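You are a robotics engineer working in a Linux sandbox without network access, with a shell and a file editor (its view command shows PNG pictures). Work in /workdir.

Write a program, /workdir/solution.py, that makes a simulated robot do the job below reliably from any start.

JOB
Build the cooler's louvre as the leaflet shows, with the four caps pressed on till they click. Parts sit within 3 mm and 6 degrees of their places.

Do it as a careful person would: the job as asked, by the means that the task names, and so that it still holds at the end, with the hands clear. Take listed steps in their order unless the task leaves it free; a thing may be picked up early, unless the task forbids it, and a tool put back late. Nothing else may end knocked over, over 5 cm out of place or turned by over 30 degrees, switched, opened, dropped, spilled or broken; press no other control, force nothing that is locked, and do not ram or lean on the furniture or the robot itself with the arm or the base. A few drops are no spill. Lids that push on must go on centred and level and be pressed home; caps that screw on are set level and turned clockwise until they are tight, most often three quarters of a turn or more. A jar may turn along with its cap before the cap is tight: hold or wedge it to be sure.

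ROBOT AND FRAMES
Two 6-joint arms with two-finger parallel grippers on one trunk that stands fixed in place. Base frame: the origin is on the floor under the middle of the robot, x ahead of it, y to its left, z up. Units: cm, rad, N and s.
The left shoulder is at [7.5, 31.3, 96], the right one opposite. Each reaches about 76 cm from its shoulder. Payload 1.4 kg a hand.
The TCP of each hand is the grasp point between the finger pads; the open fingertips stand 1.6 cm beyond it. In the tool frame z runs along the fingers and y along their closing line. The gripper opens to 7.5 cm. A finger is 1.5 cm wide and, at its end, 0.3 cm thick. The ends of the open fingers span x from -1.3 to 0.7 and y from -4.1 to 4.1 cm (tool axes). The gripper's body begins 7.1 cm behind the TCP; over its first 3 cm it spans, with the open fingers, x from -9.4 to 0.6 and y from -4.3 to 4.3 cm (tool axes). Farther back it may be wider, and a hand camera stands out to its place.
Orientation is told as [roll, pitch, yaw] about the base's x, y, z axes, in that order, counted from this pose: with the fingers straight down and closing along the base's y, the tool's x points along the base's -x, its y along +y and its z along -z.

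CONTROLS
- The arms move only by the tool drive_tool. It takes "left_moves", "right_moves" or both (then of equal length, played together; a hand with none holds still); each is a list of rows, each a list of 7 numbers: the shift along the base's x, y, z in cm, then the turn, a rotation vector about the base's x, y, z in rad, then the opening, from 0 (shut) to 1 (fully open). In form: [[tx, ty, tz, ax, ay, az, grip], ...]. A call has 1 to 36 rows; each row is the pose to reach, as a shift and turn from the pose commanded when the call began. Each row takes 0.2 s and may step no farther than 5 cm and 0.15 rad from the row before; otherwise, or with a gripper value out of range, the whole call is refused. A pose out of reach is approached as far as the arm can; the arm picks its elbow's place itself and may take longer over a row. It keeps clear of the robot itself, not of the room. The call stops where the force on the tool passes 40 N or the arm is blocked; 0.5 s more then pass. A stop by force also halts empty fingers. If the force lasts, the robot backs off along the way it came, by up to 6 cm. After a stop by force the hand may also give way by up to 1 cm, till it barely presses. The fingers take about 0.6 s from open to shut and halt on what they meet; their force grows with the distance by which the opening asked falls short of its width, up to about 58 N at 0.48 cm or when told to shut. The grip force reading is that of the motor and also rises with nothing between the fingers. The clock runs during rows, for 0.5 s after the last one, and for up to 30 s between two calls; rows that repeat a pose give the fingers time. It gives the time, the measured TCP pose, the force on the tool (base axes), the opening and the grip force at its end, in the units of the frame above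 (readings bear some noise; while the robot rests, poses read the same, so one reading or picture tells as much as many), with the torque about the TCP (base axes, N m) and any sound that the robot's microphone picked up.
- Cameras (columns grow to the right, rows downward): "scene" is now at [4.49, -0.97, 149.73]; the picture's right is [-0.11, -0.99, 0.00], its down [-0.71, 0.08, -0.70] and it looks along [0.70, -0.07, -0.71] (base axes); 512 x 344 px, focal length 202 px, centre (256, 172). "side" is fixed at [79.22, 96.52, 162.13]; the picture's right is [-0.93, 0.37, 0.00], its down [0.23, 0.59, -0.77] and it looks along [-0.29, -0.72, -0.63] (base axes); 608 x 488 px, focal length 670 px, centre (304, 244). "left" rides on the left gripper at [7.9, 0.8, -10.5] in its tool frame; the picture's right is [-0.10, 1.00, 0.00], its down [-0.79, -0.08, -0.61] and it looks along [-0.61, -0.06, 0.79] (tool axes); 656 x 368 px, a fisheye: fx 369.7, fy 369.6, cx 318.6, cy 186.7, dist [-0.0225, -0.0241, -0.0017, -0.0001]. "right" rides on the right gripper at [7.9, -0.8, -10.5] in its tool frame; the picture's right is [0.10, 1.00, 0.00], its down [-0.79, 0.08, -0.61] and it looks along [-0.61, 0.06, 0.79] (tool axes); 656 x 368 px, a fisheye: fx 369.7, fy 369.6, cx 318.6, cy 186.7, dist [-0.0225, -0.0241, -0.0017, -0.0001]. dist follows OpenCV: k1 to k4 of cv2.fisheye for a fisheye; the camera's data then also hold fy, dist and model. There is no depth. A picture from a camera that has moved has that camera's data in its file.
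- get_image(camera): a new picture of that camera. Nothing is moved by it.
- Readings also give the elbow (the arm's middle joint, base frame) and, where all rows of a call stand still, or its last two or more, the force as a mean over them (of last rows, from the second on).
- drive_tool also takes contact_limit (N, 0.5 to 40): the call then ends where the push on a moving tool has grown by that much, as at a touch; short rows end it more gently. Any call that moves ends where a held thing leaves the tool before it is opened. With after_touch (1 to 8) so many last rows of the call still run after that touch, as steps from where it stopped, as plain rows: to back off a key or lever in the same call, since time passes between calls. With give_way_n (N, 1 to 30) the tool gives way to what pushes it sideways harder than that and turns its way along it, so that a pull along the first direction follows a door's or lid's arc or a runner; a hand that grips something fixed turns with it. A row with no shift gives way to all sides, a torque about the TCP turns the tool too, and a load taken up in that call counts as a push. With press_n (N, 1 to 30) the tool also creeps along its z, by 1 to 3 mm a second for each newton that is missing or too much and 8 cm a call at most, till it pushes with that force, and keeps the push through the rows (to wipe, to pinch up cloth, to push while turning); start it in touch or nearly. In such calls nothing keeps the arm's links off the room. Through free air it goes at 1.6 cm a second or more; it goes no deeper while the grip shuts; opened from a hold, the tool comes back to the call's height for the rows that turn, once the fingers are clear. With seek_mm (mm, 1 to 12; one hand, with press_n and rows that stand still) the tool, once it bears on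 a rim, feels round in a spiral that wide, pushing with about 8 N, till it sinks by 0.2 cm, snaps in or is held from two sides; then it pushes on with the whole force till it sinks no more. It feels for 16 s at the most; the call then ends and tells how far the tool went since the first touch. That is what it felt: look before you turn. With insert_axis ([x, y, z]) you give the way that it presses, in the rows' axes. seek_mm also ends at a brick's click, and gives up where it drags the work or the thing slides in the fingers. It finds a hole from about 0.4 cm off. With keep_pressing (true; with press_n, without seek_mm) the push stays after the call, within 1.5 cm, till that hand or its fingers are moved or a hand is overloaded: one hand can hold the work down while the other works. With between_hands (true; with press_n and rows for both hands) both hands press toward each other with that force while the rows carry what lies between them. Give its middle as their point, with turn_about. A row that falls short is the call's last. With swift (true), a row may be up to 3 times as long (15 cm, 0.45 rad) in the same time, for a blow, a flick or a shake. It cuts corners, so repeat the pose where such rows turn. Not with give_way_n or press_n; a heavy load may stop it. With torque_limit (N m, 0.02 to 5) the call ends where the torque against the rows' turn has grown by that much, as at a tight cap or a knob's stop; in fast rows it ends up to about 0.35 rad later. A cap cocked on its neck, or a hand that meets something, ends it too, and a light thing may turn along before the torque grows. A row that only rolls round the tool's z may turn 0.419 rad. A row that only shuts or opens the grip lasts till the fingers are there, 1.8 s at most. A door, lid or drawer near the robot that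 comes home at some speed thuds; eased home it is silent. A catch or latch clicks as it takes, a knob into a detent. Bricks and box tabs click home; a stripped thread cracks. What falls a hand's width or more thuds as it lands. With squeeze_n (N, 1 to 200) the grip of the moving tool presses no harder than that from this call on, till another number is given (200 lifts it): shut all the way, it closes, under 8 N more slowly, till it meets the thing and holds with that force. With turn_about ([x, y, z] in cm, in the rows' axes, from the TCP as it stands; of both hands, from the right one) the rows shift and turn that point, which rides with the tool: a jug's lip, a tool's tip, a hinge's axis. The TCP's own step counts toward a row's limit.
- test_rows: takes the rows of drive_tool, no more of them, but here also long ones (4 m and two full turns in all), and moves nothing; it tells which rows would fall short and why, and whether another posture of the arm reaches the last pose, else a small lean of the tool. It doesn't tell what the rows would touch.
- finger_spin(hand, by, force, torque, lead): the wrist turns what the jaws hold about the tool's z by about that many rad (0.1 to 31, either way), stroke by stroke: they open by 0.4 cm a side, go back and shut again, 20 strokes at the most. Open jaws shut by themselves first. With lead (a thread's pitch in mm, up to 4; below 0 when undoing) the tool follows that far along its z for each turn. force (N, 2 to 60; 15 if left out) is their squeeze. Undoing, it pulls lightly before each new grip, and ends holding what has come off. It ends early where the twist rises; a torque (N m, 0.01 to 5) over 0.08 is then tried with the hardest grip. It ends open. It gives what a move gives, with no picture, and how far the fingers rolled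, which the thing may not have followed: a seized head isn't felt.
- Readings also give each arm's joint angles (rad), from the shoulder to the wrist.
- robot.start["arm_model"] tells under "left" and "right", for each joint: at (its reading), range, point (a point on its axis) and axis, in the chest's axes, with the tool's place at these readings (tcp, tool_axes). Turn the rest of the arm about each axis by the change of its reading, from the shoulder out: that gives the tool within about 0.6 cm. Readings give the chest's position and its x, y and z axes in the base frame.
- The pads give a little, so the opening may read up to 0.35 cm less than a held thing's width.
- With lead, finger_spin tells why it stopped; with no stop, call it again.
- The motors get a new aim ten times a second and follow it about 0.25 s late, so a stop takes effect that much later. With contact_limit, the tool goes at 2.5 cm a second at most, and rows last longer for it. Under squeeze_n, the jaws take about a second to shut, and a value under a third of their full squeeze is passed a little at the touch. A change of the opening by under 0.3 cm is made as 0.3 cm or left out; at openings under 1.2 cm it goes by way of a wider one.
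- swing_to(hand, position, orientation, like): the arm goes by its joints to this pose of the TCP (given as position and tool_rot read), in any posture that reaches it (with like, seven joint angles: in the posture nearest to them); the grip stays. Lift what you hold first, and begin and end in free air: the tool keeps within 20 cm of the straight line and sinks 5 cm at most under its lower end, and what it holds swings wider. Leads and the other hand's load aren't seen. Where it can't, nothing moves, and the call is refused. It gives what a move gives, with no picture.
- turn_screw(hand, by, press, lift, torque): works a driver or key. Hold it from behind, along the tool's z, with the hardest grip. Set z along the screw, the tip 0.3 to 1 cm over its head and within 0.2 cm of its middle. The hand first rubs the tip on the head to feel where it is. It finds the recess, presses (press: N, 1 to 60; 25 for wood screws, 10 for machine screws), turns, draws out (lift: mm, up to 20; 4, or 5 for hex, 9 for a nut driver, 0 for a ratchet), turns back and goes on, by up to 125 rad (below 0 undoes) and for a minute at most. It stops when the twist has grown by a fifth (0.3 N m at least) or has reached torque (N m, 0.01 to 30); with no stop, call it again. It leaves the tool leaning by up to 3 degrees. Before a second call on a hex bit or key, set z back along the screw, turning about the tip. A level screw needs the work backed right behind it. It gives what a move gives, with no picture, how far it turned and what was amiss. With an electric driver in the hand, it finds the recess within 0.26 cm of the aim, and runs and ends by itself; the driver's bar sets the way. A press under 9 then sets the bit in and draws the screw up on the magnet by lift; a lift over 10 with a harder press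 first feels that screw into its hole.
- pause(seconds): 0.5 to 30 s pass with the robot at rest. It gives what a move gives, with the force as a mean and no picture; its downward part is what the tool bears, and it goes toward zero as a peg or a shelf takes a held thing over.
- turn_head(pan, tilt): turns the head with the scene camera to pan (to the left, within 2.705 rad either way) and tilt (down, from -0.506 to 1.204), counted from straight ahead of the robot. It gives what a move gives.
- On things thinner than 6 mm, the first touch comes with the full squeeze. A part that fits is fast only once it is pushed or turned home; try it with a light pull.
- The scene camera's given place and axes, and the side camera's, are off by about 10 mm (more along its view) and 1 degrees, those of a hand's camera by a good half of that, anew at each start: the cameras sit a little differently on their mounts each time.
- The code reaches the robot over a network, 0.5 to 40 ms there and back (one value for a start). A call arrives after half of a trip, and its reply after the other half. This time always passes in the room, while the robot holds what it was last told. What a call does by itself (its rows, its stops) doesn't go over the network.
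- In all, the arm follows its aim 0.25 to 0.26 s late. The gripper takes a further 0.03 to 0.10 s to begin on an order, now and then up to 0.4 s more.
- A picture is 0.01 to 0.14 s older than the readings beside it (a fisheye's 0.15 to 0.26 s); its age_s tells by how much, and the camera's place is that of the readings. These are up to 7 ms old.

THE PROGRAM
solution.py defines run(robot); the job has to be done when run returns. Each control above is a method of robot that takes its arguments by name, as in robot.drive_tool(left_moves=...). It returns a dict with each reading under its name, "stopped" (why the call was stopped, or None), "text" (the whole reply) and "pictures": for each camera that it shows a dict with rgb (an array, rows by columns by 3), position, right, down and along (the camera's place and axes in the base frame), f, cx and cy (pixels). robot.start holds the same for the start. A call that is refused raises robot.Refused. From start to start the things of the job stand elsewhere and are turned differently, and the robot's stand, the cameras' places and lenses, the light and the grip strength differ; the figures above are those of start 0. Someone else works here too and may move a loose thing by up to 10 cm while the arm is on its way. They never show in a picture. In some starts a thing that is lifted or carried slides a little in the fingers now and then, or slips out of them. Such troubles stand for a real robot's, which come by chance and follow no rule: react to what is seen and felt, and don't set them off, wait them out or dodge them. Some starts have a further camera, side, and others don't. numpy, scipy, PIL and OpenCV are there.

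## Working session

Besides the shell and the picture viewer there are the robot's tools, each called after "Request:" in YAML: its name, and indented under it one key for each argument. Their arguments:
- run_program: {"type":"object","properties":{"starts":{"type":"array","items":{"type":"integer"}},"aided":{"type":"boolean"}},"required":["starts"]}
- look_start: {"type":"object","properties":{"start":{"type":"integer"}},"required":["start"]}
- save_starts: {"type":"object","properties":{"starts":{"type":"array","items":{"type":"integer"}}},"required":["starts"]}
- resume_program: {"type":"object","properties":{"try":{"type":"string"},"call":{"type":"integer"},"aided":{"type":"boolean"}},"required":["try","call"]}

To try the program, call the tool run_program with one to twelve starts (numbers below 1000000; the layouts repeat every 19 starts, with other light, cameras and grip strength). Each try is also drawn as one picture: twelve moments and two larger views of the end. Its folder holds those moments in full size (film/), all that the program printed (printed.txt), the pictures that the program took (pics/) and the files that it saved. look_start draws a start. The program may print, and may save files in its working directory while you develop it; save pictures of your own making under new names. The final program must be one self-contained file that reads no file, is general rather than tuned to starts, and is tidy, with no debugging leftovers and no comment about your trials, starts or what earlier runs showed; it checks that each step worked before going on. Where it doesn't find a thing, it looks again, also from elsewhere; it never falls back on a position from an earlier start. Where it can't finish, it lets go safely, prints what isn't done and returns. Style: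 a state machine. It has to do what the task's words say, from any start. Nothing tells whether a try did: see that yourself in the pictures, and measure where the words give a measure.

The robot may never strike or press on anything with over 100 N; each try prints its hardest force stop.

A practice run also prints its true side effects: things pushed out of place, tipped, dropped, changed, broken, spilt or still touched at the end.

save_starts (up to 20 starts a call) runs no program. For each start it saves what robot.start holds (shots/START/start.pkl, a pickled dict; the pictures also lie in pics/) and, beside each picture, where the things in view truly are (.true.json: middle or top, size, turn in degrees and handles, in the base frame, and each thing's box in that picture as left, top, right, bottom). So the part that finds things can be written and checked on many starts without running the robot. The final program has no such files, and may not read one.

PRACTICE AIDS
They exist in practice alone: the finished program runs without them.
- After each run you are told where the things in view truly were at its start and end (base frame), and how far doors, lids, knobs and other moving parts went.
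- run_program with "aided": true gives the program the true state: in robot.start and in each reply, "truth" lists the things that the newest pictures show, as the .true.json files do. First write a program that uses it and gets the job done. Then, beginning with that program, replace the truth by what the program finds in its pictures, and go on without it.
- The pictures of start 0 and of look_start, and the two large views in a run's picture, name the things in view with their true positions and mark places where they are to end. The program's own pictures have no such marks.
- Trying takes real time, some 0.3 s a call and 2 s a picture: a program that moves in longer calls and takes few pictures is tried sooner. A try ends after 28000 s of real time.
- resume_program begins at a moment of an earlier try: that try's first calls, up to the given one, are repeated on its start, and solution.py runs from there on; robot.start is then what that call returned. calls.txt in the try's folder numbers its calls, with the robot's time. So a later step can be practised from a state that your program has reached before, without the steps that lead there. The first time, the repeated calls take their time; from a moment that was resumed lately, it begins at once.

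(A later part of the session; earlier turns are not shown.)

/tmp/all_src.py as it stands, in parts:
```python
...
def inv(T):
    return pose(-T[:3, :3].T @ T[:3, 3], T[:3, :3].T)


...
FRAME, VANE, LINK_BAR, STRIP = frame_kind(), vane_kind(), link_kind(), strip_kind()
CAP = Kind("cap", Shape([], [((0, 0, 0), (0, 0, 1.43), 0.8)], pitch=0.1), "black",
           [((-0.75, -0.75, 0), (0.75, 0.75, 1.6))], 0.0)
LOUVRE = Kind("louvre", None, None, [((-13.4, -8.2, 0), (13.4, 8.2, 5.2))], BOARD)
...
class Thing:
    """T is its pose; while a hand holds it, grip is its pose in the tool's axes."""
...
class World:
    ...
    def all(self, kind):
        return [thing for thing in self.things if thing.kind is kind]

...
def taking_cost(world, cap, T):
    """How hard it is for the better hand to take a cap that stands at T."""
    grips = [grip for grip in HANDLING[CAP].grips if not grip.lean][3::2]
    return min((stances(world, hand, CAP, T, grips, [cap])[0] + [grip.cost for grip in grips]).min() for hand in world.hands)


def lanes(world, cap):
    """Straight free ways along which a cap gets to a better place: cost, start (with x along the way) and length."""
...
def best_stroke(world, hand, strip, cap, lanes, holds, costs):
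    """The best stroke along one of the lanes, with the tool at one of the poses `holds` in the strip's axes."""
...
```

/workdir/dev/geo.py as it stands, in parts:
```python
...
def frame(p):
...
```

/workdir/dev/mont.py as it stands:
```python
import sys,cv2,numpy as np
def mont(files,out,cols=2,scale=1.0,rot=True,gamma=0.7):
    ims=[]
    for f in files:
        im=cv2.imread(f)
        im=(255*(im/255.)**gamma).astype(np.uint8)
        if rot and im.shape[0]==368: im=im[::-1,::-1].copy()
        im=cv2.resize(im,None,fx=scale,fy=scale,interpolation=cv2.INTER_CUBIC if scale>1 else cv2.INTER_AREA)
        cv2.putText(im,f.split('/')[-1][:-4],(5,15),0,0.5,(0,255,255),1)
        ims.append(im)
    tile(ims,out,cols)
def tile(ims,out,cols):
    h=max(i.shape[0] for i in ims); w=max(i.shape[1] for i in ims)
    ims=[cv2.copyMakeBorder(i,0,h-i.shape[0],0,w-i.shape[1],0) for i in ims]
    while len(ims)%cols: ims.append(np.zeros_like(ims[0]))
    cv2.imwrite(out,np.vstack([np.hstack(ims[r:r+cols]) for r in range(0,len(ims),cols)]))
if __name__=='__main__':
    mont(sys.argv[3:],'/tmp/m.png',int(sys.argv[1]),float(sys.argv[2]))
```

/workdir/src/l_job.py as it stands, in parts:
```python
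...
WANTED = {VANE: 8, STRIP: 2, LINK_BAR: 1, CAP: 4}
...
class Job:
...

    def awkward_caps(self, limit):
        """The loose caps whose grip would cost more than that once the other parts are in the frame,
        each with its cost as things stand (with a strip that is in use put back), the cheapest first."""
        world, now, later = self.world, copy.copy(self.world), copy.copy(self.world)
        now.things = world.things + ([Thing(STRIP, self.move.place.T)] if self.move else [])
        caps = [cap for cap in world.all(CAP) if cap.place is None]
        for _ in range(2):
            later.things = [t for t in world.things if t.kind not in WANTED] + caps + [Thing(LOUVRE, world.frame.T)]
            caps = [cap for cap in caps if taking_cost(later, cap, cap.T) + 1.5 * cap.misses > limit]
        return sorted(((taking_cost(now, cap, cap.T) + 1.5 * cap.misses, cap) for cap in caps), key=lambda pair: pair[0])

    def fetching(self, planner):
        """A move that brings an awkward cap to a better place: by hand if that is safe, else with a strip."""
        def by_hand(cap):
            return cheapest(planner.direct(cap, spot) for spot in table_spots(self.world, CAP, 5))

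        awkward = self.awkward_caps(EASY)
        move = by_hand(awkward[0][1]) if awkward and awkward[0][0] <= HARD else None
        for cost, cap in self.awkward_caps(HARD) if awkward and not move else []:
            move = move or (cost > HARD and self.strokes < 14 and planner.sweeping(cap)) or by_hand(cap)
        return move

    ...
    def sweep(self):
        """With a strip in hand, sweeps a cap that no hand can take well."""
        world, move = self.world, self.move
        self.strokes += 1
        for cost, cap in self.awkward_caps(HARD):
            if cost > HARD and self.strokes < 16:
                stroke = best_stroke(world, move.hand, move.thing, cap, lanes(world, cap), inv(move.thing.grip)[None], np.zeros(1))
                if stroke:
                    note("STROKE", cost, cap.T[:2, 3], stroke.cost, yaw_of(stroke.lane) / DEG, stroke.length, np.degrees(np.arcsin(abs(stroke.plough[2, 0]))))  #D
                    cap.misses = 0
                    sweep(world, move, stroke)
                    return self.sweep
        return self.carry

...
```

```bash
cd /workdir && cat src/h_world.py src/i_find.py
```

```text
# ---------------------------------------------------------------- what is where

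CAMERA_SIGMA = np.array([0.3, 0.3, 0.3, 0.012, 0.012, 0.012])
AT_REST = np.array([0.4, 0.4, 0.08, 0.006, 0.006, 0.02])
IN_HAND = np.array([0.15, 0.15, 0.15, 0.03, 0.03, 0.03])
CAP_IN_HAND = np.array([0.15, 0.15, 0.15, 0.012, 0.012, 0.012])
LANDMARK = {FRAME: 1.0, VANE: 0.2, LINK_BAR: 0.3, STRIP: 0.5, CAP: 0.3}       # how far a seated part is trusted


class Thing:
    """T is its pose; while a hand holds it, grip is its pose in the tool's axes."""

    def __init__(self, kind, T, place=None):
        self.kind, self._T, self.place = kind, T, place
        self.hand = self.grip = None
        self.misses = 0

    @property
    def T(self):
        return self.hand.T @ self.grip if self.hand else self._T

    @T.setter
    def T(self, T):
        if self.hand:
            self.grip = inv(self.hand.T) @ T
        self._T = T

    @property
    def seated(self):
        return getattr(self.place, "seat", False)

    def held_by(self, hand):
        T = self.T
        if self.hand:
            self.hand.load = None
        self.hand = hand
        if hand:
            hand.load = self
        self.T = T


class Observation:
    """Fits the frame and the loose things (thing: sigma) to pictures that were taken together."""

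    def __init__(self, world, views, loose, anchored=True, wide=1.0):
        self.world, self.views, self.loose = world, views, list(loose)
        self.shown = [t for t in world.things if t.kind.shape] + [t for t in loose if t not in world.things]
        self.poses = {thing: thing.T for thing in self.shown}
        self.landmarks = [t for t in self.shown if t is world.frame or t.seated and t not in loose]
        self.tools = {hand: hand.T for hand in world.hands}
        sigmas = [CAMERA_SIGMA * wide] * len(views) + [np.array(s, float) for s in loose.values()]
        if any(thing.kind is CAP for thing in loose):
            sigmas[len(views):] = [s * [1, 1, 1, 1, 1, 1e-3 if t.kind is CAP else 1] for t, s in loose.items()]
        self.sigma = np.concatenate(sigmas)
        x = np.zeros(len(self.sigma))
        self.anchors = set()
        for n in range(len(views) if anchored and world.frame else 0):
            x = self._anchor(x, n)
        for n, thing in enumerate(self.loose, len(views)):
            sigma = self._block(n)
            if not (self.anchors or thing.hand):
                sigma[6 * n:6 * n + 6] = np.hypot(sigmas[n], CAMERA_SIGMA * wide)
            x = home_in(lambda y: self.scene(y, {(v, thing) for v in views}), x, sigma)
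        used = self.anchors | {(view, thing) for view in views for thing in loose}
        self.fit = Fit(lambda y: self.scene(y, used), self.sigma, x)
        for n, thing in enumerate(self.loose, len(views)):
            shift = self._lengthwise(thing) if len(views) > 1 and thing.kind is not CAP else 0
            if np.linalg.norm(shift) > 0.12:
                x = self.fit.x.copy()
                x[6 * n:6 * n + 3] += shift
                self.sigma[6 * n:6 * n + 3] += 2 * np.abs(shift)
                self.fit = Fit(lambda y: self.scene(y, used), self.sigma, x)
        self.x = self.fit.x

    def _lengthwise(self, thing):
        """How far along its length a long thing lies from its fit, as told by its ends."""
        shifts = span(1.8, 0.04)
        score = sum(sight.ends_score(self.fit.sights, thing.kind.axis, shifts) for sight in self.sights_of(thing))
        plain = score.max() > 1.15 * score[len(shifts) // 2] + 6
        return plain * shifts[np.argmax(score)] * thing.kind.axis

    def sights_of(self, thing):
        return [sight for sight in self.fit.sights if sight.used and sight.key[1] is thing]

    def _block(self, n):
        return self.sigma * (np.arange(len(self.sigma)) // 6 == n)

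    def _anchor(self, x, n):
        """Sets one camera by the frame and what sits in it, if enough of them shows."""
        used = {(self.views[n], thing) for thing in self.landmarks}
        sights = self.scene(x, used)
        if sum(len(sight.outline(sights)[0]) for sight in sights if sight.used) < 90:
            return x
        block = np.eye(len(x))[6 * n:6 * n + 6]
        rest, best = x - block.T @ block @ x, None
        for scale in (1, 3):
            found = home_in(lambda y: self.scene(y, used), x, self._block(n) * scale, 4000 * scale)
            fit = Fit(lambda y: self.scene(rest + y @ block, used), self.sigma[:6] * scale, block @ found, (5, 4, 3))
            best = max(fit, best or fit, key=lambda fit: fit.quality)
            if best.quality > 0.58:
                break
        if best.quality < 0.42:
            return x
        self.anchors |= used
        return rest + best.x @ block

    def tool(self, view, x=None):
        n = self.views.index(view)
        return view.tool @ nudge((self.x if x is None else x)[6 * n:6 * n + 6])

    def pose(self, thing, x=None):
        x = self.x if x is None else x
        T = self.poses[thing]
        for view in self.views:
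            if thing.hand is view.hand:
                T = self.tool(view, x) @ thing.grip
        if thing in self.loose:
            n = len(self.views) + self.loose.index(thing)
            T = T @ nudge(x[6 * n:6 * n + 6])
        return T

    def scene(self, x, used):
        sights = []
        placed = {thing: self.pose(thing, x) for thing in self.shown}
        tools = {**self.tools, **{view.hand: self.tool(view, x) for view in self.views}}
        for view in self.views:
            back = inv(self.tool(view, x) @ view.hand.mount)
            for thing, T in placed.items():
                look = (None, LANDMARK[thing.kind]) if thing in self.landmarks else (thing.kind.colour, 1.0)
                sights.append(Sight(view.picture, thing.kind.shape, back @ T, (view, thing) in used, 0.03, *look))
                sights[-1].key = view, thing
            sights += view.gripper()
            other = self.world.other(view.hand)
            if view.joints is view.hand.joints:
                sights += gripper_sights(view.picture, back @ tools[other], other.width)
                sights.append(Sight(view.picture, BODY_SHAPE, back @ tools[other], False, 0.2))
        return sights

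    def seen(self, thing, views=None):
        """The share of a thing's visible edges that were found, and how many edge points are visible."""
        pick = [getattr(s, "key", None) in [(view, thing) for view in views or self.views] for s in self.fit.sights]
        count = self.fit.count[pick].sum()
        return self.fit.match[pick] @ self.fit.count[pick] / max(count, 1), count

    def colour(self, thing, halo=0.0):
        """How well the thing's inside shows its colour; with halo, a ring of that radius about its middle."""
        values = [[]]
        for sight in self.sights_of(thing):
            points = sight.shape.core
            if halo:
                middle = points.mean(0)
                points = Shape.circle(middle, inv(sight.T)[:3, 3] - middle, halo, np.arange(24) * np.pi / 12)[0]
            points = points[sight.in_view(points, self.fit.sights)]
            if len(points):
                values.append(sight.picture.sample(sight.picture.likeness(thing.kind.colour), sight.pixels(points)))
        values = np.concatenate(values)
        return values.mean() if len(values) else 0.0

    def shows(self, thing):
        """Whether the thing is plainly there where it was fitted: by edges and colour, or, as colours
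        tell little in shade, by its edges alone if it was expected there."""
        quality, points = self.seen(thing)
        contrast = self.colour(thing) - (2.5 * self.colour(thing, 1.8) if thing.kind is CAP else 0)
        return points > 25 and (quality > 0.45 and contrast > 0.4 or quality > 0.55 and thing in self.world.things)

    def adopt(self, things=None):
        """Takes the fitted poses as the truth about the hands and these things."""
        found = {thing: self.pose(thing) for thing in (self.loose if things is None else things)}
        for n, view in enumerate(self.views):
            hand, T = view.hand, self.tool(view)
            if self.seen(self.world.frame, [view])[1] > 150 and self.seen(self.world.frame, [view])[0] > 0.45:
                hand.model.learn(hand.side, view.joints, T, self.fit.covariance[6 * n:6 * n + 6, 6 * n:6 * n + 6])
            if view.joints is hand.joints:
                hand.residual = inv(hand.pose_at(hand.joints)) @ T
        for thing, T in found.items():
            thing.T = T


class World:
    def __init__(self, robot):
        model = ArmModel()
        self.hands = [Hand(robot, side, model) for side in ("left", "right")]
        self.things, self.lost, self.frame, self.bench = [], [], None, None

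    @property
    def table(self):
        return self.frame.T[2, 3] - BOARD

    def all(self, kind):
        return [thing for thing in self.things if thing.kind is kind]

    def forget(self, thing):
        """Strikes out a thing that is not where it was thought to be."""
        thing.held_by(None)
        self.things.remove(thing)
        self.lost.append(thing)

    def other(self, hand):
        return self.hands[hand is self.hands[0]]

    def resting(self, kind, place, yaw):
        return level([place[0], place[1], self.table + kind.foot], yaw)


# ---------------------------------------------------------------- finding things on the table

CELL = 0.4
MAP_X, MAP_Y = np.arange(22, 88, CELL), np.arange(-80, 76, CELL)
FRAME_BLOCK = Shape([box((-13.7, -8.5, 0), (13.7, 8.5, 4.2))], pitch=9)
ROUGH = np.array([0.8, 0.8, 0.25, 0.01, 0.01, 0.04])


def top_view(views, colour, height, frame=None):
    """The pictures' likeness to a colour, laid on a level plane, and which cells they show (past the frame, if given)."""
    cells = grid(MAP_X, MAP_Y, [height]).reshape(len(MAP_X), len(MAP_Y), 3)
    total, weight = np.zeros((2,) + cells.shape[:2], np.float32)
    for view in views:
        seen = apply(inv(view.camera), cells)
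        pixels = view.picture.project(seen)
        shown = (view.free(pixels) & (seen[..., 2] > 1)) * (30 / np.linalg.norm(seen, axis=-1)) ** 3
        if frame:
            back = inv(frame.T)
            shown *= ~FRAME_BLOCK.hides(apply(back, view.camera[:3, 3]), apply(back, cells.reshape(-1, 3)), 0.0).reshape(shown.shape)
        total += shown * view.picture.sample(view.picture.likeness(colour), pixels)
        weight += shown
    return total / np.maximum(weight, 1e-6), np.float32(weight > 0.03)


def on_map(image, points):
    cells = np.round((points[..., :2] - [MAP_X[0], MAP_Y[0]]) / CELL).astype(int)
    i, j = np.moveaxis(np.clip(cells, 0, np.array(image.shape) - 1), -1, 0)
    return image[i, j]


def mean_under(image, kernel):
    return cv2.filter2D(image, -1, np.float32(kernel / np.abs(kernel).sum()), borderType=cv2.BORDER_CONSTANT)


def peaks(score, size, step, count, least):
    """The best places and turns by score(u, v), a map for a window whose cells lie at (u, v)."""
    steps, yaws = span(size, CELL), np.arange(0, np.pi, step)
    scores = [score(*(grid(steps, steps) @ turn(EZ * yaw)[:2, :2]).T.reshape(2, len(steps), -1)) for yaw in yaws]
    best, which = np.max(scores, 0), np.argmax(scores, 0)
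    tops = np.argwhere((best == ndimage.maximum_filter(best, 7)) & (best > least))
    return [(np.array([MAP_X[i], MAP_Y[j]]), yaws[which[i, j]]) for i, j in tops[np.argsort(-best[tuple(tops.T)])[:count]]]


def patches(views, colour, height, half, count, wall=99.0, rim=(1.0, 2.4), step=3 * DEG, within=1):
    """The likeliest places and turns of a rectangle (half sizes) that stands out from a rim around it."""
    likeness, shown = top_view(views, colour, height)

    def score(u, v):
        out = np.maximum(np.abs(u) - half[0], np.abs(v) - half[1])
        apart = np.maximum(out, -out - wall)
        inner, outer = (mean_under(likeness * shown, mask) * (1 + slack) / (mean_under(shown, mask) + slack)
                        for mask, slack in ((1.0 * (apart <= 0), 0.5), (1.0 * (apart > rim[0]) * (apart < rim[1]), 0.05)))
        return (inner - outer) * within

    return peaks(score, np.hypot(*half) + rim[1], step, count, 0.15)


class Bench:
    """Maps of the table top: how far each cell lies within its edge, and how high the leaflet stands there."""

    def __init__(self, world, views):
        def largest(mask):
            labels = ndimage.label(mask)[0]
            return labels == np.argmax(np.bincount(labels.ravel(), minlength=2)[1:]) + 1

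        def rounded(mask, operation, size):
            disc = cv2.getStructuringElement(cv2.MORPH_ELLIPSE, (int(size / CELL) | 1,) * 2)
            return cv2.morphologyEx(np.uint8(mask), operation, disc) > 0

        self.away = world.frame.T[:3, 1] * np.sign(world.frame.T[0, 1])
        wood = np.prod(top_view(views, "wood", world.table), 0)
        white = np.prod(top_view(views, "white", world.table, world.frame), 0)
        cells = grid(MAP_X, MAP_Y, [world.table]).reshape(len(MAP_X), len(MAP_Y), 3)
        along, across, _ = np.moveaxis(apply(inv(world.frame.T), cells), -1, 0)
        behind = (across * np.sign(world.frame.T[0, 1]) > 10) & (np.abs(along) < 45)
        card = largest(rounded(rounded(white > 0.5, cv2.MORPH_CLOSE, 3) & behind, cv2.MORPH_OPEN, 5))
        card = rounded(card, cv2.MORPH_CLOSE, 15)
        self.leaflet = (ndimage.distance_transform_edt(~card) - ndimage.distance_transform_edt(card)) * CELL
        jig = (np.abs(along) < 16) & (np.abs(across - 2 * np.sign(world.frame.T[0, 1])) < 13)
        top = rounded(rounded(wood > 0.4, cv2.MORPH_OPEN, 1.5) | jig | card, cv2.MORPH_CLOSE, 7)
        self.inside = ndimage.distance_transform_edt(largest(ndimage.binary_fill_holes(top))) * CELL

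    def off_leaflet(self, points, table):
        """About the distance of points from the leaflet, which leans away from its foot."""
        return on_map(self.leaflet, points - 0.3 * (points[..., 2:] - table) * self.away)


def best_views(world, views, kind, T, count):
    """The views that show most of a thing there, and largest."""
    def worth(view):
        seen = apply(inv(view.camera) @ T, kind.skin)
        free = view.free(view.picture.project(seen)) & (seen[:, 2] > 1)
        for thing in world.things:
            if thing.kind.shape and thing.kind is not kind and free.any():
                free[free] = ~Sight(view.picture, thing.kind.shape, inv(view.camera) @ thing.T).hides(seen[free])
        return free.mean() ** 2 / np.linalg.norm(seen.mean(0))

    worths = np.array([worth(view) for view in views])
    return [views[n] for n in np.argsort(-worths)[:count] if worths[n] > 0.3 * worths.max()]


def match(view, kind, members, guess, sigma, tries):
    """Fits a rigid group of things of one kind to a picture; gives the fit and the group's pose."""
    hidden = view.gripper()

    def scene(x):
        T = inv(view.camera) @ guess @ nudge(x)
        return [Sight(view.picture, kind.shape, T @ member) for member in members] + hidden

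    fit = Fit(scene, 2 * sigma, home_in(scene, np.zeros(6), sigma, tries), reaches=(8, 6, 5, 4, 3, 2, 2, 1.5))
    return fit, guess @ nudge(fit.x)


def find_frame(world, views):
    """Looks for the frame in one hand's pictures, and sets that arm's model by it."""
    height = world.table if world.frame else TABLE_GUESS
    sigma = np.array([1.2, 1.2, 1.0, 0.04, 0.04, 0.04])
    for place, yaw in patches(views, "grey", height + 2.5, (13.4, 8.6), 6, wall=2.6, rim=(1.2, 3.0)):
        guess = level([*place, height + BOARD], yaw)
        for view in best_views(world, views, FRAME, guess, 2):
            fit, T = match(view, FRAME, [np.eye(4)], guess, sigma, 20000)
            if fit.count[0] < 300 or fit.quality < 0.58:
                continue
            if world.frame is None:
                world.frame = Thing(FRAME, level(T[:3, 3], wrap(yaw_of(T) + np.pi / 2, np.pi) - np.pi / 2))
                world.things.append(world.frame)
            if T[:3, 0] @ world.frame.T[:3, 0] < 0:
                T = T @ HALF_TURN
            view.hand.model.learn(view.hand.side, view.joints, world.frame.T @ inv(T) @ view.tool, np.zeros((6, 6)))
            return True
    return False


def anchor(world, views):
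    """Sets each picture's place by the frame where it shows, else by the arm's model."""
    for view in views:
        view.tool = view.hand.pose_at(view.joints)
        seen = Observation(world, [view], {})
        seen.adopt()
        view.tool = seen.tool(view)


def find_vanes(world, views, slots):
    """The pose of the stand, which holds vanes at those of its slots; None if it is not seen."""
    members = [pose([SLOTS[k], 0, 0]) for k in slots]
    middle, half = SLOTS[slots].mean(), np.ptp(SLOTS[slots]) / 2 + 1.4
    white = np.prod(top_view(views, "cream", world.table + 3.2), 0)

    def stripes(u, v):
        window = (np.abs(u) < half) * (np.abs(v) < 6.6)
        waves = (mean_under(white, window * f(2 * np.pi * u / 2.8)) for f in (np.cos, np.sin))
        return np.hypot(*waves) * (world.bench.leaflet > 3)

    def fitted(view, guess, scale):
        fit, T = match(view, VANE, members, guess, scale * np.array([1.0, 0.8, 0.25, 0.01, 0.01, 0.05]), int(3000 * scale))
        return fit.match.sum() / len(slots) * (fit.count.sum() > 80 * len(slots)), T

    for place, yaw in peaks(stripes, np.hypot(half, 6.6), 3 * DEG, 5, 0.02):
        guess = world.resting(VANE, place, yaw) @ pose([-middle, 0, 0])
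        for view in best_views(world, views, STAND, guess, 2):
            quality, T = fitted(view, guess, 1.0)
            while quality > 0.35:
                beside = max((fitted(view, T @ pose([s * 2.8, 0, 0]), 0.15) for s in SIDES), key=lambda found: found[0])
                if beside[0] <= quality:
                    break
                quality, T = beside
            if quality > 0.55:
                return world.resting(STAND, T[:3, 3], yaw_of(T))
    return None


def find_loose(world, views, kind, count):
    """Up to count things of a kind that stand on the table and are not yet known, the plainest first."""
    within = (world.bench.inside > 0.8) & (world.bench.leaflet > -0.5)
    if kind is CAP:
        places = [p for view in views for p in patches([view], "black", world.table + 0.8, (0.7, 0.7), 12, step=4, within=within)]
    else:
        places = patches(views, kind.colour, world.table + kind.foot + 1.0, (kind.hull[-1, 0], 0.9), count + 4, within=within)
    found, tried = {}, []
    for place, yaw in places:
        thing = Thing(kind, world.resting(kind, place, yaw))
        if any(np.linalg.norm(place - p) < 0.8 for p in tried) or not plausible(world, thing, list(found)):
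            continue
        tried.append(place)
        chosen = best_views(world, views, kind, thing.T, 3 if kind is CAP else 2)
        if len(chosen) < (2 if kind is CAP else 1):
            continue
        seen = Observation(world, chosen, {thing: ROUGH}, anchored=False, wide=0.4)
        T = seen.pose(thing)
        thing.T = world.resting(kind, T[:3, 3], yaw_of(T))
        quality, points = seen.seen(thing)
        thing.misses = sum(t.kind is kind and np.linalg.norm((t.T - T)[:3, 3]) < 1.5 for t in world.lost)
        plainness = quality + 0.3 * seen.colour(thing) - 0.15 * thing.misses
        if seen.shows(thing) and points > 80 and plainness > 0.6 and plausible(world, thing, list(found)):
            found[thing] = plainness
            thing.note = f"q{quality:.2f}/{points} c{seen.colour(thing):.2f}"  #D
    return sorted(found, key=found.get, reverse=True)[:count]


def plausible(world, thing, others):
    """Whether a thing would be within the arms' range and in nothing else."""
    middle = thing.kind.hull.mean(0)
    if min(np.linalg.norm(thing.T[:2, 3] - base[:2]) for base in BASES.values()) > 80:
        return False
    spine = apply(thing.T, middle * np.array([[1, 1, 1], [1, 1, 1.8]]))
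    return all(other.kind.distance(apply(inv(other.T), spine)).min() > 0.45
               for other in world.things + others if other.kind is not REST)
```

```bash
cd /workdir && cat dev/dry.py dev/dry2.py dev/brief.py dev/par.sh dev/sub.py
```

```text
"""the world after a run's survey, by replay (cached in /workdir/keep)"""
from off import *
import os,time
KINDS=(FRAME,VANE,LINK_BAR,STRIP,CAP,STAND,REST,LOUVRE)
class P(pickle.Pickler):
    def persistent_id(s,o): return o.name if isinstance(o,Kind) else None
class U(pickle.Unpickler):
    def persistent_load(s,n): return {k.name:k for k in KINDS}[n]
class Replay:
    class Refused(Exception): pass
    def __init__(s,run): s.L=calls(f'/workdir/runs/{run}'); s.start=s.L[0][2]; s.n=0
    def call(s,**kw): s.n+=1; return s.L[s.n][2]
    drive_tool=get_image=call
def surveyed(run):
    J=Job(Replay(run)); J.survey(); W=J.world
    for h in W.hands: h.robot=h.reply=None; h.first_view.picture._responses={}; h.first_view.picture._likeness={}
    with open(f"/workdir/keep/L{int(run.split('start')[1])%19}.pkl",'wb') as f: P(f).dump(W)
    return W
def layout(k): return U(open(f'/workdir/keep/L{k}.pkl','rb')).load()
def job(W):
    J=Job.__new__(Job); J.world=W; J.shunned=[]; J.seats=seats(W); J.move=None; J.troubles=J.strokes=J.searches=0; return J
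def job_at(run,n=10**9,name='choose'):
    import io,core
    kept,jobs=pickle.load(open(f'/workdir/runs/{run}/jobs.pkl','rb')); K={k.name:k for k in KINDS}
    class V(pickle.Unpickler):
        def persistent_load(s,p):
            if p[0]=='kind': return K[p[1]]
            if p[0]=='grip': return HANDLING[K[p[1]]].grips[p[2]]
            if p[0]=='class': return getattr(core,p[1])
            if p[0]=='bench': b=Bench.__new__(Bench); b.__dict__.update(kept[p[1]]); return b
    J=V(io.BytesIO(jobs[max(k for k in jobs if k[1]==name and k[0]<=n)])).load()
    for h,g in zip(J.world.hands,layout(0).hands): h.first_view=g.first_view
    return J
def old_job(run,n):
    W,V,_=snapshot(run,n); R=Job(Replay(run)); R.survey(); W.bench=R.world.bench; J=job(W); J.seats=R.seats
    for t in W.things:
        if t.seated: t.place=min((s for s in J.seats if s.kind is t.kind),key=lambda s:np.linalg.norm((s.T-t.T)[:3,3]))
    return J
if __name__=='__main__':
  for a in sys.argv[1:]:
    W=surveyed(a) if 'start' in a else layout(a); t0=time.time(); J=job(W); out=[]
    for k in range(30):
        if J.choose()!=J.take: break
        m=J.move; out.append(f"{m.thing.kind.name[0]}{m.hand.side[0].upper()}{m.cost:.1f}"+(f"/{m.grip.lean}" if m.grip.lean else '')+('' if m.place.seat else f"({m.thing.T[0,3]:.0f},{m.thing.T[1,3]:.0f})>"))
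        m.thing.T=m.place.T; m.thing.place=m.place
    print(a,len(W.all(CAP)),*out,'LEFT',len(J.empty_seats()),round(time.time()-t0),flush=True)
from dry import *
for a in sys.argv[1:]:
    W=surveyed(a) if 'start' in a else layout(a); t0=time.time(); J=job(W); J.strokes=0; out=[]
    for t in W.things: t.misses=0
    import core
    def sw(world,move,s): s.cap.T=shifted(s.cap.T,s.length*s.lane[:3,0]); out.append(f'~{s.cost:.1f}/{s.length}')
    core.sweep=sw
    for k in range(30):
        if J.choose()!=J.take: break
        m=J.move; out.append(f"{m.thing.kind.name[0]}{m.hand.side[0].upper()}{m.cost:.1f}"+(f"/{m.grip.lean}" if m.grip.lean else '')+('' if m.place.seat else f"({m.thing.T[0,3]:.0f},{m.thing.T[1,3]:.0f})>"))
        if m.sweeps:
            m.thing.hand=m.hand; m.thing.grip=inv(m.grip.T)
            while J.sweep()==J.sweep: pass
            m.thing.hand=None
        m.thing.T=m.place.T; m.thing.place=m.place
    print(a,len(W.all(CAP)),*out,'LEFT',len(J.empty_seats()),round(time.time()-t0),flush=True)
"""one line per run: per move  kind hand tries"""
import sys,re,glob
for d in sorted(sum((glob.glob(f'/workdir/runs/{a}*') for a in sys.argv[1:]),[])):
    try: N=open(d+'/notes.txt').read().split('\n')
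    except Exception: print(d[-12:],'no notes'); continue
    out=''; last=''
    for l in N:
        m=re.match(r'\[(\d+)\] +(.*)',l)
        if not m: continue
        n,t=m.groups()
        if t.startswith('MOVE'):
            w=t.split(); lean=w[w.index('lean')+1]
            out+=' '+w[1][0]+('R' if ' right ' in t else 'L')+('' if lean=='0' else lean)+('' if t.endswith('True') else '>')
        elif t.startswith('HELD UP'): out+='^'
        elif t.startswith('IN '): out+='.'
        elif t.startswith('press'): last=t.split()[1]
        elif t.startswith('NO CLICK'): out+='?'
        elif t.startswith('STATE release') and last: out+=last; last=''
        elif t.startswith('TROUBLE'): out+=f'!{n}'
        elif t.startswith('NOT SHOWN'): out+=f'~{n}'
        elif t.startswith('STOP'): out+='S' if not out.endswith('SSS') else ''
        elif t.startswith('route short'): out+='r'
    print(d.split('/')[-1],'L%d'%(int(d.split('start')[1])%19),out,'|',n)
#!/bin/bash
# par.sh script "args1" "args2"
export OMP_NUM_THREADS=1 OPENBLAS_NUM_THREADS=1
python3 $1 $2 > /tmp/a.txt 2>&1 & sleep 1; python3 $1 $3 > /tmp/b.txt 2>&1; wait; tail -q -n ${4:-15} /tmp/a.txt /tmp/b.txt
def sub(f,a,b,n=1):
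    f='/workdir/'+f; s=open(f).read(); assert s.count(a)>=1,(f,a); open(f,'w').write(s.replace(a,b) if n==0 else s.replace(a,b,n))
def cut(f,a,b,new):
    """replaces from a up to (not including) b"""
    f='/workdir/'+f; s=open(f).read(); i=s.index(a); j=s.index(b,i+1) if b else len(s); open(f,'w').write(s[:i]+new+s[j:])
```

```bash
cd /workdir && cat src/g_hand.py; cat dev/off.py; cat dev/core.py | head -20; nproc; free -g
```

```text
# ---------------------------------------------------------------- an arm with its gripper and camera

RUN_UP = np.array([0.022, 0.03, 0.024, -0.034, -0.034, 0.026])       # more than friction and backlash take up
# A way's last rows: the share of the run-up still to go, and the share of the descent made.
ENDING = np.array([[1, 1, 0.65, 0.35, 0.15, 0.04, 0, 0, 0, 0, 0, 0], [0, 0, 0, 0, 0.1, 0.25, 0.45, 0.65, 0.8, 0.92, 1, 1]])
STIFFNESS = np.array([80.0, 80.0, 80.0, 15.0, 15.0, 15.0])           # N m per radian


class Trouble(Exception):
    """A step did not work."""


class Lost(Trouble):
    """A thing is not where it was thought to be."""

    def __init__(self, thing, what):
        super().__init__(f"the {thing.kind.name} {what}")
        self.thing = thing


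def off_trunk(T):
    """The room between the hand's camera and the robot's trunk, for poses of the tool as they are read."""
    return TRUNK.distance(apply(T, CAMERA[None]).reshape(-1, 3)).reshape(T.shape[:-2]) - 2.3


class ArmModel:
    """How the true arms depart from their readings, learnt from sightings of the frame.

    For each arm: six joint offsets, two sags and a shift; for both: the trunk's shift and turn."""

    MEAN = [0, 0.003, -0.015, 0.02, 0, 0, 0.008, 0.003, 0, 0, 0]
    SIGMA = [0.015, 0.012, 0.02, 0.03, 0.03, 0.06, 0.008, 0.01, 0.25, 0.25, 0.25]
    PLAY = np.array([0.15, 0.15, 0.15, 0.008, 0.008, 0.008])         # what the model leaves over

    def __init__(self):
        self.x = np.r_[self.MEAN, self.MEAN, np.zeros(4)]
        self.doubt = np.diag(np.r_[self.SIGMA, self.SIGMA, 4, 4, 2, 0.06] ** 2)

    @staticmethod
    def _terms(side, joints, x):
        own = x[:11] if side == "left" else x[11:22]
        lean = np.sin(np.cumsum(joints[..., 1:4], -1))
        offsets = own[:6] + 0 * joints
        offsets[..., 1] += own[6] * (lean @ [1.0, 0.7, 0.2] - 1.2)
        offsets[..., 3] += own[7] * lean[..., 2]
        return offsets, level(x[22:25] + own[8:], x[25])

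    def pose_at(self, side, joints, x=None):
        """The tool's true poses for these readings of the joints."""
        offsets, trunk = self._terms(side, joints, self.x if x is None else x)
        return trunk @ forward(side, joints + offsets)

    def bones(self, side, joints):
        offsets, trunk = self._terms(side, joints, self.x)
        return apply(trunk, skeleton(side, joints + offsets))

    def joints_for(self, side, T):
        """The joints' readings for true poses, and the room to spare in cm (negative out of reach)."""
        joints, spare = inverse(side, inv(self._terms(side, np.zeros(6), self.x)[1]) @ T)
        joints = joints - self._terms(side, joints, self.x)[0]
        room = np.minimum(joints - LOWEST, HIGHEST - joints)[..., [0, 1, 3, 4, 5]].min(-1)
        return joints, np.min([spare, 25 * (room - 0.04), off_trunk(forward(side, joints)) - 0.8], axis=0)

    def learn(self, side, joints, T, covariance):
        """Takes in that the tool truly stood at T at these readings."""
        x = self.x
        for _ in range(2):
            back = inv(self.pose_at(side, joints, x))
            rates = np.array([step_of(back @ self.pose_at(side, joints, x + 1e-5 * e)) for e in np.eye(len(x))]).T / 1e-5
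            spread = rates @ self.doubt @ rates.T + covariance + np.diag(self.PLAY ** 2)
            gain = self.doubt @ rates.T @ np.linalg.inv(spread)
            x = self.x + gain @ (step_of(back @ T) + rates @ (x - self.x))
        self.x = x
        self.doubt += np.diag((0.02 * np.r_[self.SIGMA, self.SIGMA, np.zeros(4)]) ** 2) - gain @ rates @ self.doubt


def gripper_sights(picture, T, width):
    """A gripper as things that hide, with T the tool's pose in the camera's axes."""
    fingers = [Sight(picture, shape, T @ pose(EY * s * width / 2), False, 0.1) for s, shape in zip(SIDES, FINGER_SHAPES)]
    return fingers + [Sight(picture, CARRIAGE_SHAPE, T, False, 0.1)]


class View:
    """A picture with the joints, the tool's pose and the opening that go with it."""

    def __init__(self, hand, data):
        self.hand, self.picture = hand, Picture(data)
        self.joints, self.tool, self.width = hand.joints, hand.T, hand.width
        self._free = None

    @property
    def camera(self):
        return self.tool @ self.hand.mount

    def gripper(self):
        """The camera's own gripper, as things that hide."""
        return gripper_sights(self.picture, inv(self.hand.mount), self.width)

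    def free(self, pixels):
        """Whether pixels lie in the picture and beside the gripper."""
        if self._free is None:
            size = self.picture.size
            rays = 30 * self.picture.rays(grid(np.arange(2, size[1], 4), np.arange(2, size[0], 4))[:, ::-1])
            self._free = np.float32(~np.any([s.hides(rays, 0.2) for s in self.gripper()], 0)).reshape(size[::-1] // 4)
        return (self.picture.sample(self._free, (pixels - 2) / 4) > 0.99) & self.picture.inside(pixels)


class Hand:
    """T is the tool's true pose as best known; aim is the pose that the robot was last told."""

    def __init__(self, robot, side, model):
        self.robot, self.side, self.model = robot, side, model
        self.residual, self.lag = np.eye(4), np.zeros(6)
        self.opening, self.load, self.parked = FULL, None, False
        self.take(robot.start)
        self.aim = self.read
        data = robot.start["pictures"][side]
        axes = Rotation.from_matrix(np.transpose([data["right"], data["down"], data["along"]])).as_matrix()
        self.mount = inv(self.read) @ pose(data["position"], axes)
        self.first_view = View(self, data)

    def take(self, reply):
        def reading(name):
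            return np.array(reply[f"{self.side}_{name}"])

        self.reply = reply
        self.read = pose(reading("position"), Rotation.from_euler("xyz", reading("tool_rot")).as_matrix() @ DOWN)
        self.joints = inverse(self.side, self.read)[0]
        self.width = float(reading("width"))
        self.force = reading("mean force" if f"{self.side}_mean force" in reply else "wrist_force")

    # ------------------------------------------------------------ readings against truth

    def pose_at(self, joints):
        return self.model.pose_at(self.side, joints)

    def joints_for(self, T):
        return self.model.joints_for(self.side, T)

    @property
    def T(self):
        return self.pose_at(self.joints) @ self.residual

    def calibrate(self, views):
        """Finds the camera's place on the hand from the fingers' edges."""
        wires = [finger_edges(view.width) for view in views]

        def scene(x):
            return [Sight(view.picture, wire, inv(self.mount @ nudge(x))) for view, wire in zip(views, wires)]

        x = np.zeros(6)
        for steps, blur in ((((1.6, 0.16), (1.2, 0.12), (2.4, 0.4)), 3.0), (((0.3, 0.05), (0.2, 0.04), (0.6, 0.15)), 0.8)):
            offsets = grid(*(span(*s) for s in steps), [0], [0], [0])
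            x = x + offsets[np.argmax(search(scene, x, offsets, blur))]
        fit = Fit(scene, [0.6, 0.6, 1.0, 0.008, 0.008, 0.008], x, reaches=(6, 5, 4, 3, 2, 2))
        if fit.quality > 0.35:
            self.mount = self.mount @ nudge(fit.x)
        return fit.quality

    # ------------------------------------------------------------ pictures

    def view(self):
        return View(self, self.robot.get_image(camera=self.side)["pictures"][self.side])

    # ------------------------------------------------------------ moving

    def play(self, rows, openings=None, **options):
        """Sends poses as rows; False if the robot stopped short."""
        openings = np.broadcast_to(self.opening if openings is None else openings, len(rows))
        for first in range(0, len(rows), 36):
            part = slice(first, first + 36)
            moves = [[*change(self.aim, T).tolist(), float(w / FULL)] for T, w in zip(rows[part], openings[part])]
            self.take(self.robot.drive_tool(**{f"{self.side}_moves": moves}, **options))
            self.aim, self.opening = rows[part][-1], float(openings[part][-1])
            if self.reply["stopped"] or "out of reach" in self.reply["text"]:
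                note("STOP", self.side, self.reply["stopped"], self.reply["text"][:150])  #D
                self.aim = self.read
                if self.load and "left the tool" in str(self.reply["stopped"]):
                    raise Lost(self.load, "slipped out of the fingers")
                return False
        return True

    def _aim_for(self, T):
        """The joints to ask for, so that the tool truly comes to rest at T."""
        read = forward(self.side, self.joints_for(T @ inv(self.residual))[0])
        return np.clip(inverse(self.side, changed(read, self.lag), 0.13)[0], LOWEST + 0.01, HIGHEST - 0.01)

    def _rows(self, stations, pace):
        """Rows from the present aim through joint stations, easing in and out, pace cm a row at most."""
        stations = np.vstack([inverse(self.side, self.aim)[0], stations])
        dense = np.vstack([np.linspace(a, b, 12, endpoint=False) for a, b in zip(stations, stations[1:])] + [stations[-1]])
        T = forward(self.side, dense)
        steps = np.maximum(np.linalg.norm(np.diff(T[:, :3, 3], axis=0), axis=1),
                           25 * np.linalg.norm(np.diff(T[:, :3, :3], axis=0), axis=(1, 2))) + 1e-6
        way = np.r_[0, np.cumsum(steps)]
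        count = int(way[-1] / pace) + 1
        speed = np.minimum(1, (np.minimum(np.arange(count + 2), np.arange(count + 2)[::-1]) + 1) / 2.5)
        marks = np.cumsum(speed) / speed.sum() * way[-1]
        return np.array([np.interp(marks, way, column) for column in dense.T]).T

    def settle(self, T, via=(), opening=None, drop=0.0):
        """Goes to T by way of joint stations, the last `drop` cm straight down. Every joint ends its way in
        the same sense each time, so that friction and backlash leave the same lag, which is allowed for.
        An arm that is blocked goes back the way it came."""
        top, goal = self._aim_for(shifted(T, drop * EZ)), self._aim_for(T)
        if drop and self.T[2, 3] < T[2, 3] + drop - 0.3:
            via = [top]
        behind, down = ENDING[:, :None if drop else 7]
        ending = np.clip(top - np.outer(behind, RUN_UP) + np.outer(down, goal - top), LOWEST + 0.005, HIGHEST - 0.005)
        way = np.vstack([self.joints, self._rows([*via, ending[0]], 4.0), ending[1:]])
        done = self.play(forward(self.side, way[1:]), opening)
        if not done and (self.reply["stopped"] or "would meet" in self.reply["text"]):
            reached = np.argmin(np.linalg.norm(way - self.joints, axis=1))
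            self.play(forward(self.side, self._rows(way[max(reached - 1, 0)::-1], 3.0)))
        lag = change(self.read, self.aim)
        if done and np.linalg.norm(lag[:3]) < 1.6:
            news = lag - self.lag
            self.lag = self.lag + news * (1.0 if np.linalg.norm(news[:3]) > 0.45 else 0.45)
        return done

    def home(self, T, points, tolerance, drop):
        """Settles at T again and again, till the readings put the points (tool axes) close enough."""
        for attempt in range(8):
            self.settle(T, drop=drop)
            miss = np.abs(apply(self.T, points) - apply(T, points)).max(0)
            if miss[:2].max() < tolerance * (1 + attempt / 8) and miss[2] < 0.18:
                break
        note("home", attempt + 1, miss)  #D

    def press(self, force):
        """Asks each joint for as much more as it gives under that downward force (N)."""
        joints = inverse(self.side, self.aim)[0]
        more = jacobian(self.side, self.joints)[:, 2] * -force / 100 / STIFFNESS
        count = int(abs(force) / 2.5) + 1
        return self.play(forward(self.side, joints + np.outer(np.minimum(np.arange(1, count + 3) / count, 1), more)))

    def slide(self, T, pace=0.5, opening=None):
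        """Goes to T in a straight line."""
        start = self.aim
        step = change(start, forward(self.side, self._aim_for(T)))
        count = int(max(np.linalg.norm(step[:3]), 30 * np.linalg.norm(step[3:])) / pace) + 1
        return self.play([changed(start, step * min(1, k / count)) for k in range(1, count + 2)], opening)

    def follow(self, T):
        """Goes straight to T in short steps, each allowing for the lag that the last one left; False if it is held up."""
        start, step = self.T, change(self.T, T)
        count = int(np.linalg.norm(step[:3]) / 0.7) + 1
        for k in range(1, count + 1):
            if not self.slide(changed(start, step * k / count), 0.3) or np.linalg.norm(change(self.read, self.aim)[:3]) > 2.5:
                return False
            self.lag = change(self.read, self.aim)
        return True

    def grip(self, opening, **options):
        return self.play([self.aim] * 2, opening, **options)


"""offline stand-ins"""
from core import *
class FakeRobot:
    def __init__(s,start): s.start=start
def survey_world(s):
    st=pickle.load(open(f'/workdir/shots/{s}/start.pkl','rb')); W=World(FakeRobot(st)); H=dict(zip(('left','right'),W.hands)); views=[]
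    for d in load(survey(s)):
        h=H[d['side']]; h.take(d['read']); views.append(View(h,d['pic']))
    for h in W.hands: h.take(st)
    return W,views
def show(obs,s=1.5,**k):
    ims=[]
    for v in obs.views:
        ims.append(draw(v.picture,[x.pixels(x.outline(obs.fit.sights,1500)[0]) for x in obs.fit.sights if x.used and x.picture is v.picture],s=s,**k))
    return ims
def run_world(run,upto=None):
    L=calls(run); W=World(FakeRobot(L[0][2])); H=dict(zip(('left','right'),W.hands)); views=[]
    for name,kw,r in L[1:upto]:
        if name=='drive_tool':
            for side,h in H.items():
                if side+'_moves' in kw: h.take(r)
        if name=='get_image': views.append(View(H[kw['camera']],r['pictures'][kw['camera']]))
    for h in W.hands: h.take(L[0][2])
    return W,views
def ready(s):
    import os
    f=f'/tmp/r{s}.pkl'
    if os.path.exists(f): return pickle.load(open(f,'rb'))
    if s>18: W,V=run_world(f'../runs/009_start{s}'); V=V[:4]+V[8:12]
    else: W,V=survey_world(s)
    for h in W.hands: h.calibrate([h.first_view]+[v for v in V if v.hand is h][:2])
    for h in W.hands:
        vs=[v for v in V if v.hand is h]
        for v in vs: v.tool=h.pose_at(v.joints)
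        find_frame(W,vs)
    anchor(W,V); anchor(W,V)
    tr=truth(s%19); t=tr['louvre frame'][0]; G=level([*t['centre'][:2],t['foot_top_z'][0]],t['yaw']*DEG)
    if G[:3,0]@W.frame.T[:3,0]<0: G=G@HALF_TURN
    G=G@inv(W.frame.T)
    for v in V: v.picture._responses={}; v.picture._likeness={}
    for h in W.hands: h.first_view=None; h.robot=None; h.reply=None
    W.frame.kind=None; pickle.dump((W,V,G,tr),open(f,'wb'))
    return W,V,G,tr
def get(s):
    W,V,G,tr=ready(s); W.frame.kind=FRAME; return W,V,G,tr
_CALLS={}
def snapshot(run,n):
    """the world, views and loose things at a look of a run"""
    run=f'/workdir/runs/{run}'
    if run not in _CALLS: _CALLS[run]=calls(run),pickle.load(open(run+'/snaps.pkl','rb'))
    L,S=_CALLS[run]; s=S[n]; W=World(FakeRobot(L[0][2])); H=dict(zip(('left','right'),W.hands)); W.hands[0].model.x=s['model'].copy()
    for h,d in zip(W.hands,s['hands']): h.__dict__.update(d)
    K={k.name:k for k in (FRAME,VANE,LINK_BAR,STRIP,CAP,STAND,REST)}; T=[]
    for name,P,side,grip,known,seated in s['things']:
        t=Thing(K[name],P,Place(K[name],P,True) if seated else None); t.hand=H.get(side); t.grip=grip; T.append(t)
        if t.hand: t.hand.load=t
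        if known: W.things.append(t)
    W.frame=W.all(FRAME)[0]
    V=[View(H[side],L[n-len(s['views'])+1+k][2]['pictures'][side]) for k,side in enumerate(s['views'])]
    return W,V,{T[i]:sg for i,sg in s['loose']}
def looks(run): return sorted(pickle.load(open(f'/workdir/runs/{run}/snaps.pkl','rb')))
import glob,sys
_src=''.join(open(f).read() for f in sorted(glob.glob('/workdir/src/[a-z]_*.py')))
open('/tmp/all_src.py','w').write(_src)
exec(compile(_src,'/tmp/all_src.py','exec'))
from data import *
from mont import tile
np.set_printoptions(precision=3,suppress=True,linewidth=200)
def campose(p): 
    R=np.array([p['right'],p['down'],p['along']]).T
    u,s,vt=np.linalg.svd(R)
    return pose(p['position'],u@vt)
def toolpose(r,side): return pose(r[side+'_position'],Rotation.from_euler('xyz',r[side+'_tool_rot']).as_matrix()@DOWN)
def draw(pic,sets,s=2,gamma=0.6,box=None):
    im=cv2.resize((255*(pic.rgb[...,::-1]/255)**gamma).astype(np.uint8),None,fx=s,fy=s,interpolation=cv2.INTER_CUBIC)
    cols=[(0,255,0),(0,0,255),(0,255,255),(255,0,255),(255,255,0),(255,128,0)]
    for k,uv in enumerate(sets):
        for u in uv:
            x,y=np.round((u+0.5)*s-0.5).astype(int)
            if 0<=x<im.shape[1] and 0<=y<im.shape[0]: im[y:y+(s>2)+1,x:x+(s>2)+1]=cols[k%6]
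    im=im[::-1,::-1].copy()
2
               total        used        free      shared  buff/cache   available
Mem:               3           0           3           0           0           3
Swap:              0           0           0
```

```bash
cd /workdir/dev && cat > e1.py <<'E'
from sub import *
cut('src/l_job.py','    def awkward_caps','    def fetching','''    def tidied(self):
        """The world as it will be once a strip that is in use has been put back."""
        world = copy.copy(self.world)
        world.things = world.things + ([Thing(STRIP, self.move.place.T)] if self.move else [])
        return world

    def awkward_caps(self, limit):
        """The loose caps whose grip would cost more than that once the other parts are in the frame,
        each with its cost as things stand, the cheapest first."""
        now, later = self.tidied(), self.tidied()
        caps = [cap for cap in now.all(CAP) if cap.place is None]
        for _ in range(2):
            later.things = [t for t in now.things if t.kind not in WANTED] + caps + [Thing(LOUVRE, now.frame.T)]
            caps = [cap for cap in caps if taking_cost(later, cap, cap.T) + 1.5 * cap.misses > limit]
        return sorted(((taking_cost(now, cap, cap.T) + 1.5 * cap.misses, cap) for cap in caps), key=lambda pair: pair[0])

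''')
sub('src/l_job.py','''                stroke = best_stroke(world, move.hand, move.thing, cap, lanes(world, cap), inv(move.thing.grip)[None], np.zeros(1))
''','''                ways = lanes(self.tidied(), cap)
                stroke = best_stroke(world, move.hand, move.thing, cap, ways, inv(move.thing.grip)[None], np.zeros(1))
''')
E
python3 e1.py; time ./par.sh dry2.py "0 5" "17 10"
```

```text
0 4 kR11.7/-35(61,-32)> ~8.6/7.5 vL3.0 vL1.5 vL1.3 vL1.0 vL0.8 vL0.6 vL0.6 vL0.6 lR1.5 kR4.9/-35 kR4.4/-35 cL1.5 cR1.1 cR1.2 cR1.5 LEFT 0 45
5 4 vR0.5 vR0.5 vR0.6 vR0.6 vR0.9 vL2.0 vL2.1 vL2.3 lR1.3 kR4.2/35 kR5.2/35 cR0.7 cR0.6 cR0.9 cR2.0 LEFT 0 19
17 4 kR10.3/-35(60,-31)> ~6.7/19.5 ~5.0/4.5 vL3.1 vR0.3 vL1.6 vL1.3 vL1.0 vL0.8 vL0.6 vL0.5 vL0.5 lR1.6 kR4.9/-35 kR4.4/-35 cL1.4 cL1.6 cR1.6 cR1.8 LEFT 0 39
10 4 kR9.7/-35(60,-40)> ~6.0/7.5 cR2.6(70,-12)> vR2.0 vR1.5 vR1.8 vL1.6 vL1.4 vL1.2 vL1.0 vL0.9 lR1.2 kR4.5/-35 kR4.4/-35 cL1.6 cR0.9 cR1.1 cR0.6 LEFT 0 42
real	1m22.284s
user	2m22.477s
sys	0m1.533s
```

```bash
cd /workdir/dev && python3 brief.py 022 023; grep -n "MOVE\|TROUBLE\|STROKE\|found" ../runs/023_start112/notes.txt | head -40; cat t31.py; du -sh ../runs; df -h /workdir | tail -1
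```

```text
022_start100 L5  vR. vR. vR. vR. vR. vR. vRSSS. vLSSS!361 vLSSS!416 vLS!436 vLSSS!558 vL!576 vLSSS!698 vL!706 | 842
022_start101 L6  kR>. vL. vL. vL. vL. vL. vL. vL. vL. lR. kR35. kR^.. cL.20 cR.15 cR.20 cR.20 | 646
022_start102 L7  kR>. vL. vL. vL. vL. vL. vL. vL. vL. lR. kR35^. kR. cR>. cL.15 cR.20 cR..5 | 690
022_start95 L0  kR35>. vL^. vL. vL. vL. vL. vL. vL. vL. lR. kR-35^. kR-35. cL.10 cR.15 cR.^.25 cR.15 | 675
022_start96 L1  kR>. cL>S!152 kR>. vL. vL. vL. vL!317 vL. vL. vL. vL. vL. lL. kR-35. kR-35. cL.20 cR.20 cR.20 cR.5 | 718
022_start97 L2  cR>. vR. cR>. vL. vL. vL. vL. vL. vL^. vL. lR. kR-35. kR-35. cL.20 cR.5 cR.25 cR.20 | 533
022_start99 L4  cL>. vL. vL. vL. vL. vL. vL. vL. vL. lR. kR-35. kR. cL.25 cL.20 cR.20 cR.15 | 451
023_start105 L10  kR-35>. cR>. vR. vR. vR^. vL^. vL. vL. vL. vL. lR. kR-35. | 518
023_start106 L11  kR>. vL. vL. vL. vL. vL. vL. vL. vL. lR. kR35. kR. cL.20 cR.20 cR.25 cR.15 | 514
023_start108 L13  kR>. cL>. vL. vL. vL^ vL. vL. vL. vL.. vL. lR. kR-35. kR. cL.15 cL.15 cR.5 cR.20 | 564
023_start112 L17  kR>. cR>!148 cR>!177 vL^^. vL. vL. vL. vL. vL. vL. vL. lR. kR-35. kR. cL.5 cR.5 cR.20 | 609
023_start113 L18  kR>. cR>. vR. vR. vR. vL. vL. vL. vL. vL. lR. kR-35. kR. cR.10 cR.15 cR.20 cR.25 | 550
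023_start119 L5  vR. vR. vR. vR. vR. vL. vL. vL. lR. kR35. cR>!311 cR>!334 cR>!359 kR35. cR.15 cR.20 cR.15 | 647
023_start121 L7  kR>. vL^. vR. vL. vL. vL. vL. vL. vL. vL. lR. kR35^^. kR. cR.15 cR>. cL.20 cR^5 cR.15 | 789
023_start98 L3  vL. vR. vL. vR. vL. vR. vL. vR. vL. vL. vL. vL. lR. kR-35. kR-35. cR.15 cR.15 cR.25 cR.20 | 592
2:[18] found [8, 2, 1, 4] [ 72.26 -14.01]q0.95/247 c0.99 [72.76 -3.96]q0.93/234 c0.94 [ 76.57 -13.52]q0.92/258 c0.96 [ 48.88 -19.8 ]q0.92/268 c0.95
4:[18] MOVE keeper strip right 9.14 lean 0 tilt -20.00 [ 60.05 -31.17] [ 60.05 -31.17] False
14:[25] STROKE 8.06 [72.76 -3.96] 7.26 -100.22 4.50 60.00
28:[60] STROKE inf [ 76.57 -13.52] 5.36 -115.22 6.00 60.00
59:[115] MOVE cap right 3.79 lean 0 tilt 51.00 [72.09 -8.41] [41. 10.] False
83:[148] TROUBLE the fingers can't get at the cap
86:[149] MOVE cap right 5.46 lean 0 tilt 48.00 [72.16 -8.33] [41. 10.] False
107:[177] TROUBLE the fingers missed the cap
110:[178] MOVE vane left 4.42 lean 0 tilt 50.00 [47.88 30.06] [58.9  -9.76] True
159:[241] MOVE vane left 1.64 lean 0 tilt 50.00 [48.16 27.24] [58.67 -6.97] True
189:[273] MOVE vane left 1.36 lean 0 tilt 40.00 [47.98 32.88] [58.44 -4.18] True
213:[299] MOVE vane left 1.03 lean 0 tilt 35.00 [47.75 24.55] [58.2  -1.39] True
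237:[323] MOVE vane left 0.79 lean 0 tilt 30.00 [47.93 35.68] [57.97  1.4 ] True
261:[347] MOVE vane left 0.60 lean 0 tilt 25.00 [47.65 21.77] [57.74  4.19] True
285:[374] MOVE vane left 0.51 lean 0 tilt 25.00 [47.95 38.38] [57.5   6.98] True
309:[398] MOVE vane left 0.51 lean 0 tilt 25.00 [47.52 19.  ] [57.27  9.77] True
333:[421] MOVE link bar right 1.67 lean 0 tilt 35.00 [ 48.21 -38.99] [58.09  0.  ] True
359:[455] MOVE keeper strip right 5.48 lean -35 tilt 24.18 [ 65.27 -32.47] [65.56  0.63] True
385:[481] MOVE keeper strip right 2.53 lean 0 tilt 30.00 [ 60.05 -31.14] [50.61 -0.62] True
415:[516] MOVE cap left 1.40 lean 0 tilt 45.00 [ 48.88 -19.8 ] [64.54 12.78] True
443:[547] MOVE cap right 1.71 lean 0 tilt 54.00 [ 73.96 -19.1 ] [49.6  11.54] True
470:[575] MOVE cap right 2.24 lean 0 tilt 54.00 [ 72.26 -14.01] [ 66.58 -11.53] True
from dry import *
import core
core.note=lambda *a: print(*a) if a[0]=='found' else None
np.set_printoptions(precision=1)
for r in sys.argv[1:]:
    print(r,'L',int(r.split('start')[1])%19,end=' ')
    try: surveyed(r)
    except Exception as e: print('ERR',repr(e))
3.0G	../runs
/dev/vda        252G  4.9G   77G   6% /
```

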